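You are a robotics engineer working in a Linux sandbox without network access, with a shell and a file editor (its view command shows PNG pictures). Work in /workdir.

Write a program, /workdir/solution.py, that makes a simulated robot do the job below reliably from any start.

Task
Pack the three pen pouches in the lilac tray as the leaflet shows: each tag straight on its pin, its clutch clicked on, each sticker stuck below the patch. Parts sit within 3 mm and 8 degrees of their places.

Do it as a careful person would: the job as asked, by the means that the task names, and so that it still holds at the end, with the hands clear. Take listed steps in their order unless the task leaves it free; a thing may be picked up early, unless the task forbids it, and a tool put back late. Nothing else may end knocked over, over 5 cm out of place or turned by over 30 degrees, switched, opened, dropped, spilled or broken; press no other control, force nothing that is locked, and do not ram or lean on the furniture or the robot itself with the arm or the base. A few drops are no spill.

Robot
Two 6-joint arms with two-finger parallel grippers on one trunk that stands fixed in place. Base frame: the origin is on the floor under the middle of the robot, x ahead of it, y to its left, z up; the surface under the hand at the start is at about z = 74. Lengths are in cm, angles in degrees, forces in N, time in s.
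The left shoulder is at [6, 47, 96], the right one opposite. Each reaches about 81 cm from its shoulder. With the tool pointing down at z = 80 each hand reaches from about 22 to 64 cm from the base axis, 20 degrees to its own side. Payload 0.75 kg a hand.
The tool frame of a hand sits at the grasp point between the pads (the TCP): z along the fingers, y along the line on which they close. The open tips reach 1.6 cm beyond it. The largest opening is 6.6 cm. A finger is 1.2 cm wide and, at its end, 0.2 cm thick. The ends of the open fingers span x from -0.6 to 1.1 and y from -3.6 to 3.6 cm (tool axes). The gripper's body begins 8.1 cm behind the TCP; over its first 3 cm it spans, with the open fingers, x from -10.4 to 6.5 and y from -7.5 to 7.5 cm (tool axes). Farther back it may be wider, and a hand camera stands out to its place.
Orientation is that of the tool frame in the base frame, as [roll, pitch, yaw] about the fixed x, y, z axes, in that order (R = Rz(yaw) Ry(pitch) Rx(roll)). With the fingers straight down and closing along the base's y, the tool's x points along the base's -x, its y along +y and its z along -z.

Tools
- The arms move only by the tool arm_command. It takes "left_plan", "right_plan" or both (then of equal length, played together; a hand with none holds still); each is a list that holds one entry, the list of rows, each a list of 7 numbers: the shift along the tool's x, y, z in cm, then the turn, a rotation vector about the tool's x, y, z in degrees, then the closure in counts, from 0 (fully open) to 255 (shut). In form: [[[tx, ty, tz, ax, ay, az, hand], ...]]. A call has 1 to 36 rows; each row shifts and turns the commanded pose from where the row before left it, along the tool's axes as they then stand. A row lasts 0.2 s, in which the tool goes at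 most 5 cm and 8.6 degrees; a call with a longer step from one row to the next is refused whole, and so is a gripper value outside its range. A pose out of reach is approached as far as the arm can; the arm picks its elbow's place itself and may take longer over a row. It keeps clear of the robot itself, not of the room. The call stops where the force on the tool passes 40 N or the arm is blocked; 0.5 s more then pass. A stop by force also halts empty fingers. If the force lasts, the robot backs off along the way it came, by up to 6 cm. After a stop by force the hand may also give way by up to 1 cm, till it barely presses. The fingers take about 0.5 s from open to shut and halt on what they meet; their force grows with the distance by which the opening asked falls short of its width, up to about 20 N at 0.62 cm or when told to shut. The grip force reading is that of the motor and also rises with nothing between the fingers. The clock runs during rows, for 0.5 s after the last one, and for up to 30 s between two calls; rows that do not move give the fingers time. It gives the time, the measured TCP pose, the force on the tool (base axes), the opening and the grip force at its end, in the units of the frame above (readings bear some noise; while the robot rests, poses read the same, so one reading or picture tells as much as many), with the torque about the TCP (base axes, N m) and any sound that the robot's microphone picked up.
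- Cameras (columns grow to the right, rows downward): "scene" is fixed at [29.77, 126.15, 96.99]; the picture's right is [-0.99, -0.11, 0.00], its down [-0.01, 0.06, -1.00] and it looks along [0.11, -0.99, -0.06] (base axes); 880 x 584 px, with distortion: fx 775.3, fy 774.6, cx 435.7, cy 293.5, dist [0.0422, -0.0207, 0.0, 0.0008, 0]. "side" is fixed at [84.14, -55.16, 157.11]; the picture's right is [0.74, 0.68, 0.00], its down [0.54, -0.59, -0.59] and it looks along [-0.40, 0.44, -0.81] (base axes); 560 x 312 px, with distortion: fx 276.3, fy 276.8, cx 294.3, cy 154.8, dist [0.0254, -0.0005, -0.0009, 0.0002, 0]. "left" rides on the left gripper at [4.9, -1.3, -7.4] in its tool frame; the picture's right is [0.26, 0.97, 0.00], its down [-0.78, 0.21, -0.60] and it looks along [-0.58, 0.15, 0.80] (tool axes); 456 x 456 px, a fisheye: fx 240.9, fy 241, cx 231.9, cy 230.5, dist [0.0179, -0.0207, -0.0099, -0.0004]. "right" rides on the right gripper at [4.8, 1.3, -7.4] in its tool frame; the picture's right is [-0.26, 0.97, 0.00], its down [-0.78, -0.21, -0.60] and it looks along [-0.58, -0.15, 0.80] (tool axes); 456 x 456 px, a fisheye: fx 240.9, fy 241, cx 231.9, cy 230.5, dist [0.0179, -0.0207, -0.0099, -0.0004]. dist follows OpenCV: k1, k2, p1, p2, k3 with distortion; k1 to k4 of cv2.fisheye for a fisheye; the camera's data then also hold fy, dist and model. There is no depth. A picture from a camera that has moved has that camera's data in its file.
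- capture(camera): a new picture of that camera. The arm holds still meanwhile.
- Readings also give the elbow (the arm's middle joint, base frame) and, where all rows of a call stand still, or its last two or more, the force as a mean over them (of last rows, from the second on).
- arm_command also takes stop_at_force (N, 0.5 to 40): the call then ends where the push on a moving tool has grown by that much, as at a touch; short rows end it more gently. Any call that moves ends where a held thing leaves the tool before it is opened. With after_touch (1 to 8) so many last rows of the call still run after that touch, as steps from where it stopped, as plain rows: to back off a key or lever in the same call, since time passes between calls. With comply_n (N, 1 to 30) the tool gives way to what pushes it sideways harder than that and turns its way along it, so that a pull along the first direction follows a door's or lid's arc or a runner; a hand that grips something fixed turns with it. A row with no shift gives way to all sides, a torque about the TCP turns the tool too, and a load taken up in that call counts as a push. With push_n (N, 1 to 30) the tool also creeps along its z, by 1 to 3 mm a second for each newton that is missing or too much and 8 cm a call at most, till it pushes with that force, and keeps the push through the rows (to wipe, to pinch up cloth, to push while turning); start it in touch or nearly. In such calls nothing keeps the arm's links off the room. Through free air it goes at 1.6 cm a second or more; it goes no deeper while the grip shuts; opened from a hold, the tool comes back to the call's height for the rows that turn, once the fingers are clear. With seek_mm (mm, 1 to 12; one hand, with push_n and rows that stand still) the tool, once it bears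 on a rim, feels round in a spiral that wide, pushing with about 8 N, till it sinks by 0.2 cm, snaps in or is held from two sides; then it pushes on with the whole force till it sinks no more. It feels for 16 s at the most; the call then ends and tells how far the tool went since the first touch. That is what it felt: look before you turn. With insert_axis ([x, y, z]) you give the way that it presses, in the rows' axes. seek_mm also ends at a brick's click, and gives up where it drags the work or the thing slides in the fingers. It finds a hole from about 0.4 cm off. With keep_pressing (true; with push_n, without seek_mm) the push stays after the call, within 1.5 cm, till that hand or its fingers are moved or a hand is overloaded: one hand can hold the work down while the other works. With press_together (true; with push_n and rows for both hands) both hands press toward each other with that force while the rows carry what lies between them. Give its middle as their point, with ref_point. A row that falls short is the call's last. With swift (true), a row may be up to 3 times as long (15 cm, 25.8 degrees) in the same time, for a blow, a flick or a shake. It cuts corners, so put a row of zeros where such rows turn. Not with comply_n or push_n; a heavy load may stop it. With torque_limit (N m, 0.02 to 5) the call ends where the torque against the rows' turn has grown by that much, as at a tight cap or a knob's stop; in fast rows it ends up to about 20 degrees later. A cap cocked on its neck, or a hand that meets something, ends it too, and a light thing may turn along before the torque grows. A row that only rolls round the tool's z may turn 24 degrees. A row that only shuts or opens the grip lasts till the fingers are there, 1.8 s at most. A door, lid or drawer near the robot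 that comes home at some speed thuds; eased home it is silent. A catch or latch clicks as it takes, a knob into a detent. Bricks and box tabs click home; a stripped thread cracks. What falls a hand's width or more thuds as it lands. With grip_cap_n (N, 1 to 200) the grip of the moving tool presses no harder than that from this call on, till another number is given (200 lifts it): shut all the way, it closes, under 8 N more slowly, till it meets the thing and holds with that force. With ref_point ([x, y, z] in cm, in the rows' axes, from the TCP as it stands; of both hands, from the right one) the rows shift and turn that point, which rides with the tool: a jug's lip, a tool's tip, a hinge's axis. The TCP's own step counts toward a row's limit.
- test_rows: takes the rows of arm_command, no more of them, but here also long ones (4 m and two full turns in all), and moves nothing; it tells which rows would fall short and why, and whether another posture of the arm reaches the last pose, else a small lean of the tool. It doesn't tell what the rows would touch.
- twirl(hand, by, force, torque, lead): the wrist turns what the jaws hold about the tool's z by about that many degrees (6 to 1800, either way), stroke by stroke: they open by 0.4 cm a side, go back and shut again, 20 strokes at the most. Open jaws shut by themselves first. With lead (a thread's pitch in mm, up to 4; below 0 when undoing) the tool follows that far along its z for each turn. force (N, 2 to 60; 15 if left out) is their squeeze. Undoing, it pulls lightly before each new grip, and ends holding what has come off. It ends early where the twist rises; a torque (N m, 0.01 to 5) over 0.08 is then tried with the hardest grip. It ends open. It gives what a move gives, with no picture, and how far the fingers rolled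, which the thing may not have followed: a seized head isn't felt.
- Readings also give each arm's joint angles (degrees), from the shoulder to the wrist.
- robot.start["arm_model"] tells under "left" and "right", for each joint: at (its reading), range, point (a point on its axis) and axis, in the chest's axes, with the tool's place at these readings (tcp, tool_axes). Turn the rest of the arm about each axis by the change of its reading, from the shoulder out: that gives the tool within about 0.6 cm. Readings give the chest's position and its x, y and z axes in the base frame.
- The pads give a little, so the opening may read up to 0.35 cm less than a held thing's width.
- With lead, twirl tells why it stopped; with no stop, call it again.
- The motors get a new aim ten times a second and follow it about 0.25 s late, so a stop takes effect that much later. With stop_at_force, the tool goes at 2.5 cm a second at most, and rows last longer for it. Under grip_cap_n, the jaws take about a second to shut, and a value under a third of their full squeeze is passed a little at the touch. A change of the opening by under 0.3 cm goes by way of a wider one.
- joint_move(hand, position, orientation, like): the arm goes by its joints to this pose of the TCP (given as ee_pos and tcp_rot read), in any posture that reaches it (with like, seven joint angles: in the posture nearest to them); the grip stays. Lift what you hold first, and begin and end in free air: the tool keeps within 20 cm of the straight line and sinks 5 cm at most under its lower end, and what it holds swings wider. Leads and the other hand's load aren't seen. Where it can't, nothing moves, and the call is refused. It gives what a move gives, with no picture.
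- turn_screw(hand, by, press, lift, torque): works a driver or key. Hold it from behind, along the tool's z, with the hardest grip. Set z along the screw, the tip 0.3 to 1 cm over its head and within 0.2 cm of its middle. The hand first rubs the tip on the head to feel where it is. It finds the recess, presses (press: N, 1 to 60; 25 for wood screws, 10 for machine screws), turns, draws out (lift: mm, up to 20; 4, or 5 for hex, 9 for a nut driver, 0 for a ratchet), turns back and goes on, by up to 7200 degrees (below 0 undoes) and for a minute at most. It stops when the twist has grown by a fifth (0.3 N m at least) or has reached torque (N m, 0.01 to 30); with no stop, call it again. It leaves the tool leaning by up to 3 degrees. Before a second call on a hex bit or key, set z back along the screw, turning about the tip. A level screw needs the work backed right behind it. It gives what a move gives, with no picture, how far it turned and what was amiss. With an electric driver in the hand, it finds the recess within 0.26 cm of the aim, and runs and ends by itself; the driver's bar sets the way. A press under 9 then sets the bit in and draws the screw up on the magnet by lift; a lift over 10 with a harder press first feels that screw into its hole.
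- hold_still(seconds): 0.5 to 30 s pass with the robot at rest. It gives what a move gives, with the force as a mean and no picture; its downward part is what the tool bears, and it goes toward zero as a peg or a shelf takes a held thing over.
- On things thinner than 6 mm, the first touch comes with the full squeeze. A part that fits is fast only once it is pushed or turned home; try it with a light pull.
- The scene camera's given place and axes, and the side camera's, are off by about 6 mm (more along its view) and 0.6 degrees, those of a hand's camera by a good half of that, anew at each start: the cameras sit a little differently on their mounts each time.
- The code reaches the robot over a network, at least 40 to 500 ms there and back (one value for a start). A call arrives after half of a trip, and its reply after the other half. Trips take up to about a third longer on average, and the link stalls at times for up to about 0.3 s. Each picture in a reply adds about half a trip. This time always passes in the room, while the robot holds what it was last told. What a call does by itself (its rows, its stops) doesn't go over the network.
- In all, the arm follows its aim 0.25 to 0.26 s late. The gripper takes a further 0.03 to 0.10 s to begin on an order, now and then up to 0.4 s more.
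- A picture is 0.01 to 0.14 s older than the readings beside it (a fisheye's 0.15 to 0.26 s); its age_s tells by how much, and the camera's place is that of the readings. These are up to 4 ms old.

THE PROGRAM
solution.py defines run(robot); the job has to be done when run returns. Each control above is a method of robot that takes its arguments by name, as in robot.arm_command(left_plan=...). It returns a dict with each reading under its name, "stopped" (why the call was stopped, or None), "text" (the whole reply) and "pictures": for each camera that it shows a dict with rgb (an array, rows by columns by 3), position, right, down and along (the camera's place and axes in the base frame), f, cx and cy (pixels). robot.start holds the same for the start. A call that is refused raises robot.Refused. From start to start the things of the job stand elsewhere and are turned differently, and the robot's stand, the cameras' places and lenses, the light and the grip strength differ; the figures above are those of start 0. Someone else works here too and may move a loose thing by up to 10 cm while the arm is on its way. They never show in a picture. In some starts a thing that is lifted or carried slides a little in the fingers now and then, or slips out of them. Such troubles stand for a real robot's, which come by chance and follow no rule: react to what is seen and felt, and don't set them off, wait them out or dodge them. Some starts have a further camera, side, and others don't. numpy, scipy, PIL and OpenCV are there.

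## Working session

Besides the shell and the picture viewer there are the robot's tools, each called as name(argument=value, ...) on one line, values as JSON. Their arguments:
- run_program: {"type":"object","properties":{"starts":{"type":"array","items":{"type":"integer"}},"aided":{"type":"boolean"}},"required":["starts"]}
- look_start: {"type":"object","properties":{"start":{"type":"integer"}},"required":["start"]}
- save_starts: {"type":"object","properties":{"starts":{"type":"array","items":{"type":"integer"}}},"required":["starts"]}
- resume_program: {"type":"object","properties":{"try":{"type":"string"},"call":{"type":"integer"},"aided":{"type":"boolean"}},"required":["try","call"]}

Start 0 reads:
time_s: 0.0
left_ee_pos: [33.36, 11.73, 101.57]
left_tcp_rot: [179.0, -0.8, 179.8]
left_wrist_force: [0.0, -0.7, -0.1]
left_wrist_torque: [0.05, -0.01, 0.01]
left_opening: 6.63
left_finger_force: 0.1
left_joint angles: [52.2, 18.3, 0.0, 73.7, 0.0, 89.3, 52.0]
left_elbow: [15.39, 34.97, 122.37]
right_ee_pos: [26.87, -10.71, 107.3]
right_tcp_rot: [-178.9, -0.6, -179.7]
right_wrist_force: [-0.7, 0.1, -0.9]
right_wrist_torque: [-0.02, 0.03, -0.02]
right_opening: 6.6
right_finger_force: 0.0
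right_joint angles: [60.1, 12.8, 0.0, 70.8, 0.0, 97.7, 59.8]
right_elbow: [12.12, -36.05, 123.72]
chest position: [0.01, -0.0, 95.99]
chest axes: [[1.0, 0.0, 0.0], [0.0, 1.0, 0.0], [0.0, 0.0, 1.0]]
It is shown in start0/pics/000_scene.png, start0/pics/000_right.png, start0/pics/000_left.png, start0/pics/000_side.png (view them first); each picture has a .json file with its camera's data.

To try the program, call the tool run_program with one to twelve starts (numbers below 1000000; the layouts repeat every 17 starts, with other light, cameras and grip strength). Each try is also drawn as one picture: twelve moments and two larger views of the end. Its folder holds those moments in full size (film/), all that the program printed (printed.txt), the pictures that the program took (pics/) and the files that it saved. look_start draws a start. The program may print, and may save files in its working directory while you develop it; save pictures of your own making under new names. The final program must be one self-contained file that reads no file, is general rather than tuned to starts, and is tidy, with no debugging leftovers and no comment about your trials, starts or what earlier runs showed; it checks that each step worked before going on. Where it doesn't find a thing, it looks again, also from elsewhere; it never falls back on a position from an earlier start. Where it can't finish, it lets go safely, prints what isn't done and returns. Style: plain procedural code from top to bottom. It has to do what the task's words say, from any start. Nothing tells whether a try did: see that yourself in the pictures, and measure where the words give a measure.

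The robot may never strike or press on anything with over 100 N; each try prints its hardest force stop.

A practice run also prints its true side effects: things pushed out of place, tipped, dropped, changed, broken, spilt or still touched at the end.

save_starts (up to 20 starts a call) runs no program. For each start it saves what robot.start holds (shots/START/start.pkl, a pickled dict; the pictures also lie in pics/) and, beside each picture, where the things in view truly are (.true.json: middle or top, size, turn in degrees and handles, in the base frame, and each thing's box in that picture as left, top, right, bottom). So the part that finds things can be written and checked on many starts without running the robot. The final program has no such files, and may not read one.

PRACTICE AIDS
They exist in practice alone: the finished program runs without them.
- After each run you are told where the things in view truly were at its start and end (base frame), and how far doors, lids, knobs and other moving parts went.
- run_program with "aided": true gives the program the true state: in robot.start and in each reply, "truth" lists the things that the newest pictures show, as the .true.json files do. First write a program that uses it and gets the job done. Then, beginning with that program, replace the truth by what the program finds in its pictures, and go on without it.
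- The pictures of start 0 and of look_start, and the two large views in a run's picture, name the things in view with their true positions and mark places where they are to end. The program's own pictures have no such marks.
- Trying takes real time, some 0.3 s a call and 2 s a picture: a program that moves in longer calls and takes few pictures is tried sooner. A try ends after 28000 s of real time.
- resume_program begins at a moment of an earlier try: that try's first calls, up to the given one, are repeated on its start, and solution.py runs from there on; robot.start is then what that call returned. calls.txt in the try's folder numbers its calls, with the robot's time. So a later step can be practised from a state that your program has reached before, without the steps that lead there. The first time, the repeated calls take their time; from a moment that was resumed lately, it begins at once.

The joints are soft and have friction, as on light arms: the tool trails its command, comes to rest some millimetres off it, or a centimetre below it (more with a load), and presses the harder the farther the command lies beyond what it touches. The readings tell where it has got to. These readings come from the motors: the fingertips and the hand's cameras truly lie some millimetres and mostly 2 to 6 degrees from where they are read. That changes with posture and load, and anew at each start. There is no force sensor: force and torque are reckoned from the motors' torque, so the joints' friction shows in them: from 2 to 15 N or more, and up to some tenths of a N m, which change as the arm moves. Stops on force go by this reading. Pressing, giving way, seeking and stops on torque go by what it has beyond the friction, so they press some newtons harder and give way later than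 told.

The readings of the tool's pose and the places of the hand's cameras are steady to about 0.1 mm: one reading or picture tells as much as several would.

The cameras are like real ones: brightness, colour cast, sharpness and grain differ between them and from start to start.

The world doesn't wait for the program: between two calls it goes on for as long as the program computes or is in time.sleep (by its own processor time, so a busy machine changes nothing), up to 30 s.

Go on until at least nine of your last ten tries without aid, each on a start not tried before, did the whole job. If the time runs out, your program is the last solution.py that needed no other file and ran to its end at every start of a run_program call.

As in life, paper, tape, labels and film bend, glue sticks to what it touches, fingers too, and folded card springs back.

```bash
cd /workdir; ls -laR . | head -60; cat start0/pics/*.json; nproc; free -g; python3 -c "import cv2, scipy, numpy; print(cv2.__version__, scipy.__version__, numpy.__version__)"; pip list 2>/dev/null
```

```text
.:
total 16
drwxr-xr-x  4 agent agent 4096 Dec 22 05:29 .
drwxr-xr-x 22 root  root  4096 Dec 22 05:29 ..
drwxr-xr-x  2 agent agent 4096 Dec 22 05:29 pics
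drwxr-xr-x  3 agent agent 4096 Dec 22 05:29 start0

./pics:
total 8
drwxr-xr-x 2 agent agent 4096 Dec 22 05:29 .
drwxr-xr-x 4 agent agent 4096 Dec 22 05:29 ..

./start0:
total 12
drwxr-xr-x 3 agent agent 4096 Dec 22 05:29 .
drwxr-xr-x 4 agent agent 4096 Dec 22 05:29 ..
drwxr-xr-x 2 agent agent 4096 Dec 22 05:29 pics

./start0/pics:
total 1404
drwxr-xr-x 2 agent agent   4096 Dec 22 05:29 .
drwxr-xr-x 3 agent agent   4096 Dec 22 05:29 ..
-rw-r--r-- 1 agent agent    273 Jan  1  1970 000_left.json
-rw-r--r-- 1 agent agent 279082 Jan  1  1970 000_left.png
-rw-r--r-- 1 agent agent    276 Jan  1  1970 000_right.json
-rw-r--r-- 1 agent agent 278464 Jan  1  1970 000_right.png
-rw-r--r-- 1 agent agent    272 Jan  1  1970 000_scene.json
-rw-r--r-- 1 agent agent 575032 Jan  1  1970 000_scene.png
-rw-r--r-- 1 agent agent    275 Jan  1  1970 000_side.json
-rw-r--r-- 1 agent agent 273333 Jan  1  1970 000_side.png
{"position": [28.64, 10.4, 109.02], "right": [-0.2516, 0.9677, 0.0192], "down": [0.7839, 0.1921, 0.5905], "along": [0.5676, 0.1636, -0.8069], "f": 240.9, "cx": 231.9, "cy": 230.5, "fy": 241.0, "dist": [0.0179, -0.0207, -0.0099, -0.0004], "model": "fisheye", "age_s": 0.194}{"position": [22.11, -9.33, 114.66], "right": [0.2518, 0.9676, -0.0218], "down": [0.7827, -0.1903, 0.5926], "along": [0.5692, -0.1662, -0.8052], "f": 240.9, "cx": 231.9, "cy": 230.5, "fy": 241.0, "dist": [0.0179, -0.0207, -0.0099, -0.0004], "model": "fisheye", "age_s": 0.241}{"position": [29.77, 126.15, 96.99], "right": [-0.9944, -0.1054, 0.0], "down": [-0.0063, 0.0594, -0.9982], "along": [0.1052, -0.9927, -0.0597], "f": 775.3, "cx": 435.7, "cy": 293.5, "fy": 774.6, "dist": [0.0422, -0.0207, 0.0, 0.0008, 0], "model": "radial", "age_s": 0.036}{"position": [84.14, -55.16, 157.11], "right": [0.7368, 0.6761, 0.0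], "down": [0.5443, -0.5932, -0.5932], "along": [-0.4011, 0.4371, -0.8051], "f": 276.3, "cx": 294.3, "cy": 154.8, "fy": 276.8, "dist": [0.0254, -0.0005, -0.0009, 0.0002, 0], "model": "radial", "age_s": 0.033}2
               total        used        free      shared  buff/cache   available
Mem:               3           0           3           0           0           3
Swap:              0           0           0
4.12.0 1.16.1 2.3.5
```

View /workdir/start0/pics/000_scene.png

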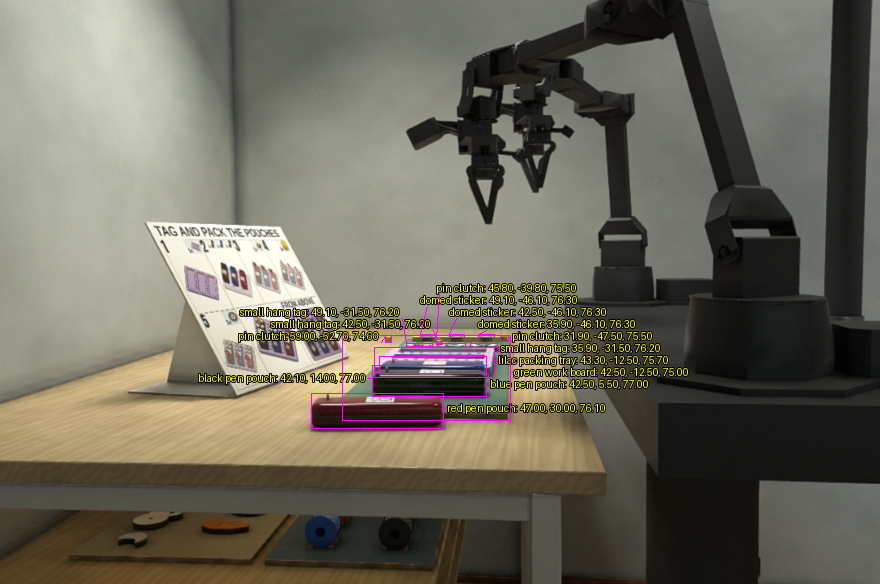

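View /workdir/start0/pics/000_right.png

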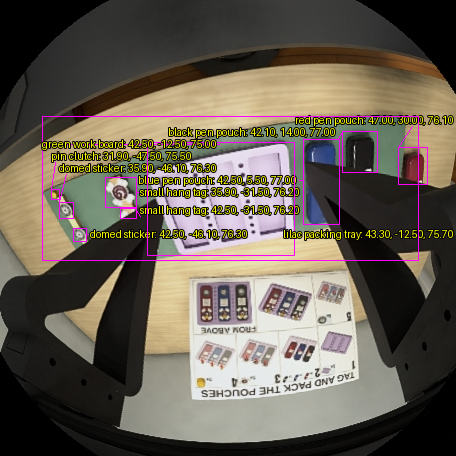

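View /workdir/start0/pics/000_left.png

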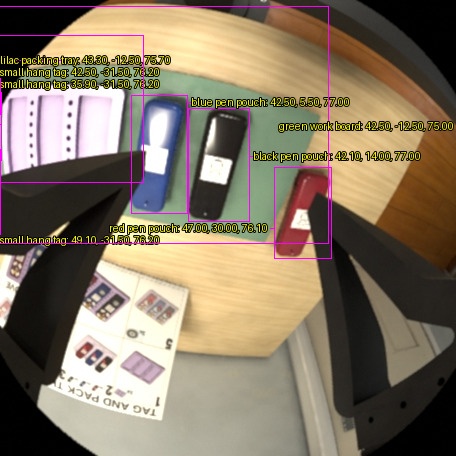

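View /workdir/start0/pics/000_side.png

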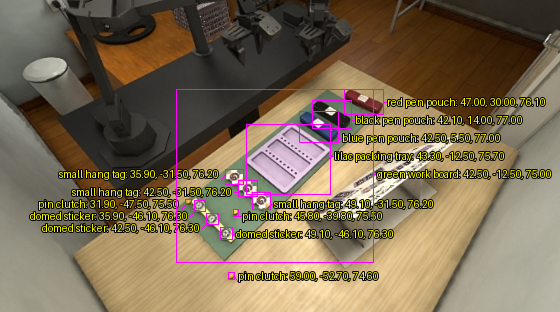

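save_starts(starts=[0,1,2,3,4,5,6,7,8,9,10,11,12,13,14,15,16])

```text
shots/0: start.pkl, pics/000_scene.true.json, pics/000_right.true.json, pics/000_left.true.json, pics/000_side.true.json
shots/1: start.pkl, pics/000_scene.true.json, pics/000_right.true.json, pics/000_left.true.json, pics/000_side.true.json
shots/2: start.pkl, pics/000_scene.true.json, pics/000_right.true.json, pics/000_left.true.json, pics/000_side.true.json
shots/3: start.pkl, pics/000_scene.true.json, pics/000_right.true.json, pics/000_left.true.json, pics/000_side.true.json
shots/4: start.pkl, pics/000_scene.true.json, pics/000_right.true.json, pics/000_left.true.json, pics/000_side.true.json
shots/5: start.pkl, pics/000_scene.true.json, pics/000_right.true.json, pics/000_left.true.json, pics/000_side.true.json
shots/6: start.pkl, pics/000_scene.true.json, pics/000_right.true.json, pics/000_left.true.json, pics/000_side.true.json
shots/7: start.pkl, pics/000_scene.true.json, pics/000_right.true.json, pics/000_left.true.json, pics/000_side.true.json
shots/8: start.pkl, pics/000_scene.true.json, pics/000_right.true.json, pics/000_left.true.json, pics/000_side.true.json
shots/9: start.pkl, pics/000_scene.true.json, pics/000_right.true.json, pics/000_left.true.json, pics/000_side.true.json
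shots/10: start.pkl, pics/000_scene.true.json, pics/000_right.true.json, pics/000_left.true.json, pics/000_side.true.json
shots/11: start.pkl, pics/000_scene.true.json, pics/000_right.true.json, pics/000_left.true.json, pics/000_side.true.json
shots/12: start.pkl, pics/000_scene.true.json, pics/000_right.true.json, pics/000_left.true.json, pics/000_side.true.json
shots/13: start.pkl, pics/000_scene.true.json, pics/000_right.true.json, pics/000_left.true.json, pics/000_side.true.json
shots/14: start.pkl, pics/000_scene.true.json, pics/000_right.true.json, pics/000_left.true.json, pics/000_side.true.json
shots/15: start.pkl, pics/000_scene.true.json, pics/000_right.true.json, pics/000_left.true.json, pics/000_side.true.json
shots/16: start.pkl, pics/000_scene.true.json, pics/000_right.true.json, pics/000_left.true.json, pics/000_side.true.json
```

```bash
cd /workdir; ls shots/0 shots/0/pics; for c in scene side right; do echo $c; cat shots/0/pics/000_$c.true.json; echo; done; python3 -c "
import pickle
d=pickle.load(open('shots/0/start.pkl','rb'))
for k,v in d.items():
    if k=='pictures':
        for c,p in v.items():
            print(c,{kk:(vv if kk!='rgb' else vv.shape) for kk,vv in p.items()})
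    else: print(k,':',v)
"
```

```text
shots/0:
pics
start.pkl

shots/0/pics:
000_left.json
000_left.png
000_left.true.json
000_right.json
000_right.png
000_right.true.json
000_scene.json
000_scene.png
000_scene.true.json
000_side.json
000_side.png
000_side.true.json
scene
{"time_s": 0.0, "things": [{"name": "black pen pouch", "centre": [42.1, 14.0, 77.0], "size": [5.2, 16.5, 4.2], "yaw": -88.0, "tilt": 0, "foot_top_z": [74.9, 79.0], "box": [372, 365, 486, 396]}, {"name": "small hang tag", "centre": [35.9, -31.5, 76.2], "size": [4.8, 5.4, 0.1], "yaw": -87.0, "tilt": 0, "foot_top_z": [76.1, 76.2], "box": [470, 343, 497, 347]}, {"name": "domed sticker", "centre": [35.9, -46.1, 76.3], "size": [3.4, 3.4, 0.3], "yaw": -90.0, "tilt": 0, "foot_top_z": [76.1, 76.4], "box": [478, 334, 494, 337]}, {"name": "blue pen pouch", "centre": [42.5, 5.5, 77.0], "size": [5.2, 16.5, 4.2], "yaw": -91.0, "tilt": 0, "foot_top_z": [74.9, 79.0], "box": [379, 356, 486, 373]}, {"name": "small hang tag", "centre": [42.5, -31.5, 76.2], "size": [4.8, 5.4, 0.1], "yaw": -94.0, "tilt": 0, "foot_top_z": [76.1, 76.2], "box": [437, 343, 465, 347]}, {"name": "domed sticker", "centre": [42.5, -46.1, 76.3], "size": [3.4, 3.4, 0.3], "yaw": -90.0, "tilt": 0, "foot_top_z": [76.1, 76.4], "box": [449, 334, 464, 337]}, {"name": "red pen pouch", "centre": [47.0, 30.0, 76.1], "size": [5.2, 16.5, 4.2], "yaw": -83.0, "tilt": 0, "foot_top_z": [74.0, 78.1], "box": [311, 393, 443, 428]}, {"name": "small hang tag", "centre": [49.1, -31.5, 76.2], "size": [4.8, 5.4, 0.1], "yaw": -88.0, "tilt": 0, "foot_top_z": [76.1, 76.2], "box": [406, 343, 432, 346]}, {"name": "domed sticker", "centre": [49.1, -46.1, 76.3], "size": [3.4, 3.4, 0.3], "yaw": -90.0, "tilt": 0, "foot_top_z": [76.1, 76.4], "box": [420, 334, 435, 337]}, {"name":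 "pin clutch", "centre": [45.8, -39.8, 75.5], "size": [1.5, 1.5, 1.3], "yaw": 151.0, "tilt": 0, "foot_top_z": [74.9, 76.2], "box": [436, 339, 442, 344]}, {"name": "pin clutch", "centre": [31.9, -47.5, 75.5], "size": [1.5, 1.5, 1.3], "yaw": 128.0, "tilt": 0, "foot_top_z": [74.9, 76.2], "box": [500, 335, 508, 341]}, {"name": "pin clutch", "centre": [59.0, -52.7, 74.6], "size": [1.5, 1.5, 1.3], "yaw": -105.0, "tilt": 0, "foot_top_z": [74.0, 75.3], "box": [385, 335, 391, 342]}, {"name": "lilac packing tray", "centre": [43.3, -12.5, 75.7], "size": [24.6, 19.6, 1.6], "yaw": -90.0, "tilt": 0, "foot_top_z": [74.9, 76.5], "box": [374, 347, 494, 377]}, {"name": "green work board", "centre": [42.5, -12.5, 75.0], "size": [78.0, 24.0, 2.1], "yaw": -90.0, "tilt": 0, "foot_top_z": [74.0, 76.1], "box": [342, 335, 510, 420]}]}
side
{"time_s": 0.0, "things": [{"name": "black pen pouch", "centre": [42.1, 14.0, 77.0], "size": [5.2, 16.5, 4.2], "yaw": -88.0, "tilt": 0, "foot_top_z": [74.9, 79.0], "box": [312, 100, 351, 128]}, {"name": "small hang tag", "centre": [35.9, -31.5, 76.2], "size": [4.8, 5.4, 0.1], "yaw": -87.0, "tilt": 0, "foot_top_z": [76.1, 76.2], "box": [225, 169, 243, 184]}, {"name": "domed sticker", "centre": [35.9, -46.1, 76.3], "size": [3.4, 3.4, 0.3], "yaw": -90.0, "tilt": 0, "foot_top_z": [76.1, 76.4], "box": [194, 200, 205, 211]}, {"name": "blue pen pouch", "centre": [42.5, 5.5, 77.0], "size": [5.2, 16.5, 4.2], "yaw": -91.0, "tilt": 0, "foot_top_z": [74.9, 79.0], "box": [299, 111, 338, 142]}, {"name": "small hang tag", "centre": [42.5, -31.5, 76.2], "size": [4.8, 5.4, 0.1], "yaw": -94.0, "tilt": 0, "foot_top_z": [76.1, 76.2], "box": [238, 180, 257, 196]}, {"name": "domed sticker", "centre": [42.5, -46.1, 76.3], "size": [3.4, 3.4, 0.3], "yaw": -90.0, "tilt": 0, "foot_top_z":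 [76.1, 76.4], "box": [206, 213, 218, 224]}, {"name": "red pen pouch", "centre": [47.0, 30.0, 76.1], "size": [5.2, 16.5, 4.2], "yaw": -83.0, "tilt": 0, "foot_top_z": [74.0, 78.1], "box": [344, 89, 383, 114]}, {"name": "small hang tag", "centre": [49.1, -31.5, 76.2], "size": [4.8, 5.4, 0.1], "yaw": -88.0, "tilt": 0, "foot_top_z": [76.1, 76.2], "box": [252, 192, 270, 209]}, {"name": "domed sticker", "centre": [49.1, -46.1, 76.3], "size": [3.4, 3.4, 0.3], "yaw": -90.0, "tilt": 0, "foot_top_z": [76.1, 76.4], "box": [220, 227, 232, 239]}, {"name": "pin clutch", "centre": [45.8, -39.8, 75.5], "size": [1.5, 1.5, 1.3], "yaw": 151.0, "tilt": 0, "foot_top_z": [74.9, 76.2], "box": [233, 209, 238, 216]}, {"name": "pin clutch", "centre": [31.9, -47.5, 75.5], "size": [1.5, 1.5, 1.3], "yaw": 128.0, "tilt": 0, "foot_top_z": [74.9, 76.2], "box": [185, 199, 191, 205]}, {"name": "pin clutch", "centre": [59.0, -52.7, 74.6], "size": [1.5, 1.5, 1.3], "yaw": -105.0, "tilt": 0, "foot_top_z": [74.0, 75.3], "box": [228, 272, 234, 279]}, {"name": "lilac packing tray", "centre": [43.3, -12.5, 75.7], "size": [24.6, 19.6, 1.6], "yaw": -90.0, "tilt": 0, "foot_top_z": [74.9, 76.5], "box": [246, 124, 330, 194]}, {"name": "green work board", "centre": [42.5, -12.5, 75.0], "size": [78.0, 24.0, 2.1], "yaw": -90.0, "tilt": 0, "foot_top_z": [74.0, 76.1], "box": [176, 89, 373, 262]}]}
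right
{"time_s": 0.0, "things": [{"name": "black pen pouch", "centre": [42.1, 14.0, 77.0], "size": [5.2, 16.5, 4.2], "yaw": -88.0, "tilt": 0, "foot_top_z": [74.9, 79.0], "box": [342, 131, 377, 172]}, {"name": "small hang tag", "centre": [35.9, -31.5, 76.2], "size": [4.8, 5.4, 0.1], "yaw": -87.0, "tilt": 0, "foot_top_z": [76.1, 76.2], "box": [105, 177, 136, 207]}, {"name": "domed sticker", "centre": [35.9, -46.1, 76.3], "size": [3.4, 3.4, 0.3], "yaw": -90.0, "tilt": 0, "foot_top_z": [76.1, 76.4], "box": [59, 202, 73, 218]}, {"name": "blue pen pouch", "centre": [42.5, 5.5, 77.0], "size": [5.2, 16.5, 4.2], "yaw": -91.0, "tilt": 0, "foot_top_z": [74.9, 79.0], "box": [303, 139, 339, 224]}, {"name": "small hang tag", "centre": [42.5, -31.5, 76.2], "size": [4.8, 5.4, 0.1], "yaw": -94.0, "tilt": 0, "foot_top_z": [76.1, 76.2], "box": [120, 208, 136, 218]}, {"name": "domed sticker", "centre": [42.5, -46.1, 76.3], "size": [3.4, 3.4, 0.3], "yaw": -90.0, "tilt": 0, "foot_top_z": [76.1, 76.4], "box": [73, 228, 86, 241]}, {"name": "red pen pouch", "centre": [47.0, 30.0, 76.1], "size": [5.2, 16.5, 4.2], "yaw": -83.0, "tilt": 0, "foot_top_z": [74.0, 78.1], "box": [398, 147, 427, 184]}, {"name": "small hang tag", "centre": [49.1, -31.5, 76.2], "size": [4.8, 5.4, 0.1], "yaw": -88.0, "tilt": 0, "foot_top_z": [76.1, 76.2]}, {"name": "domed sticker", "centre": [49.1, -46.1, 76.3], "size": [3.4, 3.4, 0.3], "yaw": -90.0, "tilt": 0, "foot_top_z": [76.1, 76.4]}, {"name": "pin clutch", "centre": [45.8, -39.8, 75.5], "size": [1.5, 1.5, 1.3], "yaw": 151.0, "tilt": 0, "foot_top_z": [74.9, 76.2]}, {"name": "pin clutch", "centre": [31.9, -47.5, 75.5], "size": [1.5, 1.5, 1.3], "yaw": 128.0, "tilt": 0, "foot_top_z": [74.9, 76.2], "box": [51, 189, 59, 199]}, {"name": "pin clutch", "centre": [59.0, -52.7,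 74.6], "size": [1.5, 1.5, 1.3], "yaw": -105.0, "tilt": 0, "foot_top_z": [74.0, 75.3]}, {"name": "lilac packing tray", "centre": [43.3, -12.5, 75.7], "size": [24.6, 19.6, 1.6], "yaw": -90.0, "tilt": 0, "foot_top_z": [74.9, 76.5], "box": [147, 142, 294, 255]}, {"name": "green work board", "centre": [42.5, -12.5, 75.0], "size": [78.0, 24.0, 2.1], "yaw": -90.0, "tilt": 0, "foot_top_z": [74.0, 76.1], "box": [42, 116, 418, 260]}]}
stopped : None
text : time_s: 0.0
left_ee_pos: [33.36, 11.73, 101.57]
left_tcp_rot: [179.0, -0.8, 179.8]
left_wrist_force: [0.0, -0.7, -0.1]
left_wrist_torque: [0.05, -0.01, 0.01]
left_opening: 6.63
left_finger_force: 0.1
left_joint angles: [52.2, 18.3, 0.0, 73.7, 0.0, 89.3, 52.0]
left_elbow: [15.39, 34.97, 122.37]
right_ee_pos: [26.87, -10.71, 107.3]
right_tcp_rot: [-178.9, -0.6, -179.7]
right_wrist_force: [-0.7, 0.1, -0.9]
right_wrist_torque: [-0.02, 0.03, -0.02]
right_opening: 6.6
right_finger_force: 0.0
right_joint angles: [60.1, 12.8, 0.0, 70.8, 0.0, 97.7, 59.8]
right_elbow: [12.12, -36.05, 123.72]
chest position: [0.01, -0.0, 95.99]
chest axes: [[1.0, 0.0, 0.0], [0.0, 1.0, 0.0], [0.0, 0.0, 1.0]]
time_s : 0.0
left_ee_pos : [33.36, 11.73, 101.57]
left_tcp_rot : [179.0, -0.8, 179.8]
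left_wrist_force : [0.0, -0.7, -0.1]
left_wrist_torque : [0.05, -0.01, 0.01]
left_opening : 6.63
left_finger_force : 0.1
left_joint angles : [52.2, 18.3, 0.0, 73.7, 0.0, 89.3, 52.0]
left_elbow : [15.39, 34.97, 122.37]
right_ee_pos : [26.87, -10.71, 107.3]
right_tcp_rot : [-178.9, -0.6, -179.7]
right_wrist_force : [-0.7, 0.1, -0.9]
right_wrist_torque : [-0.02, 0.03, -0.02]
right_opening : 6.6
right_finger_force : 0.0
right_joint angles : [60.1, 12.8, 0.0, 70.8, 0.0, 97.7, 59.8]
right_elbow : [12.12, -36.05, 123.72]
chest position : [0.01, -0.0, 95.99]
chest axes : [[1.0, 0.0, 0.0], [0.0, 1.0, 0.0], [0.0, 0.0, 1.0]]
scene {'position': array([ 29.77, 126.15,  96.99]), 'right': array([-0.9944, -0.1054,  0.    ]), 'down': array([-0.0063,  0.0594, -0.9982]), 'along': array([ 0.1052, -0.9927, -0.0597]), 'f': 775.3, 'cx': 435.7, 'cy': 293.5, 'fy': 774.6, 'dist': array([ 0.0422, -0.0207,  0.    ,  0.0008,  0.    ]), 'model': 'radial', 'age_s': 0.036, 'rgb': (584, 880, 3)}
right {'position': array([ 22.11,  -9.33, 114.66]), 'right': array([ 0.2518,  0.9676, -0.0218]), 'down': array([ 0.7827, -0.1903,  0.5926]), 'along': array([ 0.5692, -0.1662, -0.8052]), 'f': 240.9, 'cx': 231.9, 'cy': 230.5, 'fy': 241.0, 'dist': array([ 0.0179, -0.0207, -0.0099, -0.0004]), 'model': 'fisheye', 'age_s': 0.241, 'rgb': (456, 456, 3)}
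left {'position': array([ 28.64,  10.4 , 109.02]), 'right': array([-0.2516,  0.9677,  0.0192]), 'down': array([0.7839, 0.1921, 0.5905]), 'along': array([ 0.5676,  0.1636, -0.8069]), 'f': 240.9, 'cx': 231.9, 'cy': 230.5, 'fy': 241.0, 'dist': array([ 0.0179, -0.0207, -0.0099, -0.0004]), 'model': 'fisheye', 'age_s': 0.194, 'rgb': (456, 456, 3)}
side {'position': array([ 84.14, -55.16, 157.11]), 'right': array([0.7368, 0.6761, 0.    ]), 'down': array([ 0.5443, -0.5932, -0.5932]), 'along': array([-0.4011,  0.4371, -0.8051]), 'f': 276.3, 'cx': 294.3, 'cy': 154.8, 'fy': 276.8, 'dist': array([ 0.0254, -0.0005, -0.0009,  0.0002,  0.    ]), 'model': 'radial', 'age_s': 0.033, 'rgb': (312, 560, 3)}
arm_model : {'left': {'at': [52.2, 18.34, 0.0, 73.69, 0.01, 89.26, 51.95], 'range': [[-175.0, 175.0], [-104.0, 70.0], [0.0, 0.0], [2.0, 178.0], [-175.0, 175.0], [-105.0, 126.0], [-175.0, 175.0]], 'point': [[6.0, 47.0, -4.8], [6.0, 47.0, 0.0], [6.0, 47.0, 0.0], [15.25, 35.08, 26.6], [27.5, 19.28, 25.9], [33.63, 11.39, 25.54], [33.48, 11.57, 15.07]], 'axis': [[0.0, 0.0, -1.0], [0.7901, 0.6129, 0.0], [0.0, 0.0, 0.0], [0.7901, 0.6129, 0.0], [-0.6126, 0.7896, 0.0353], [0.7901, 0.6129, -0.0002], [0.0139, -0.0176, 0.9997]], 'slides': [False, False, False, False, False, False, False], 'tcp': [33.36, 11.74, 5.57], 'tool_axes': [[-0.9999, 0.0033, 0.0132], [0.0036, 0.9998, 0.0176], [-0.0131, 0.0176, -0.9998]]}, 'right': {'at': [60.1, 12.85, 0.0, 70.76, 0.04, 97.66, 59.77], 'range': [[-175.0, 175.0], [-104.0, 70.0], [0.0, 0.0], [2.0, 178.0], [-175.0, 175.0], [-105.0, 126.0], [-175.0, 175.0]], 'point': [[6.0, -47.0, -4.81], [6.0, -47.0, 0.0], [6.0, -47.0, 0.0], [12.22, -36.18, 27.92], [22.13, -18.95, 30.15], [27.08, -10.34, 31.26], [26.96, -10.54, 20.79]], 'axis': [[0.0, 0.0, 1.0], [-0.8669, 0.4985, 0.0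], [0.0, 0.0, 0.0], [-0.8669, 0.4985, 0.0], [0.4954, 0.8615, 0.1113], [-0.8669, 0.4985, 0.0006], [-0.0116, -0.0189, -0.9998]], 'slides': [False, False, False, False, False, False, False], 'tcp': [26.86, -10.72, 11.29], 'tool_axes': [[-0.9999, -0.005, 0.0109], [-0.0052, 0.9998, -0.0188], [-0.0108, -0.0189, -0.9998]]}}
```

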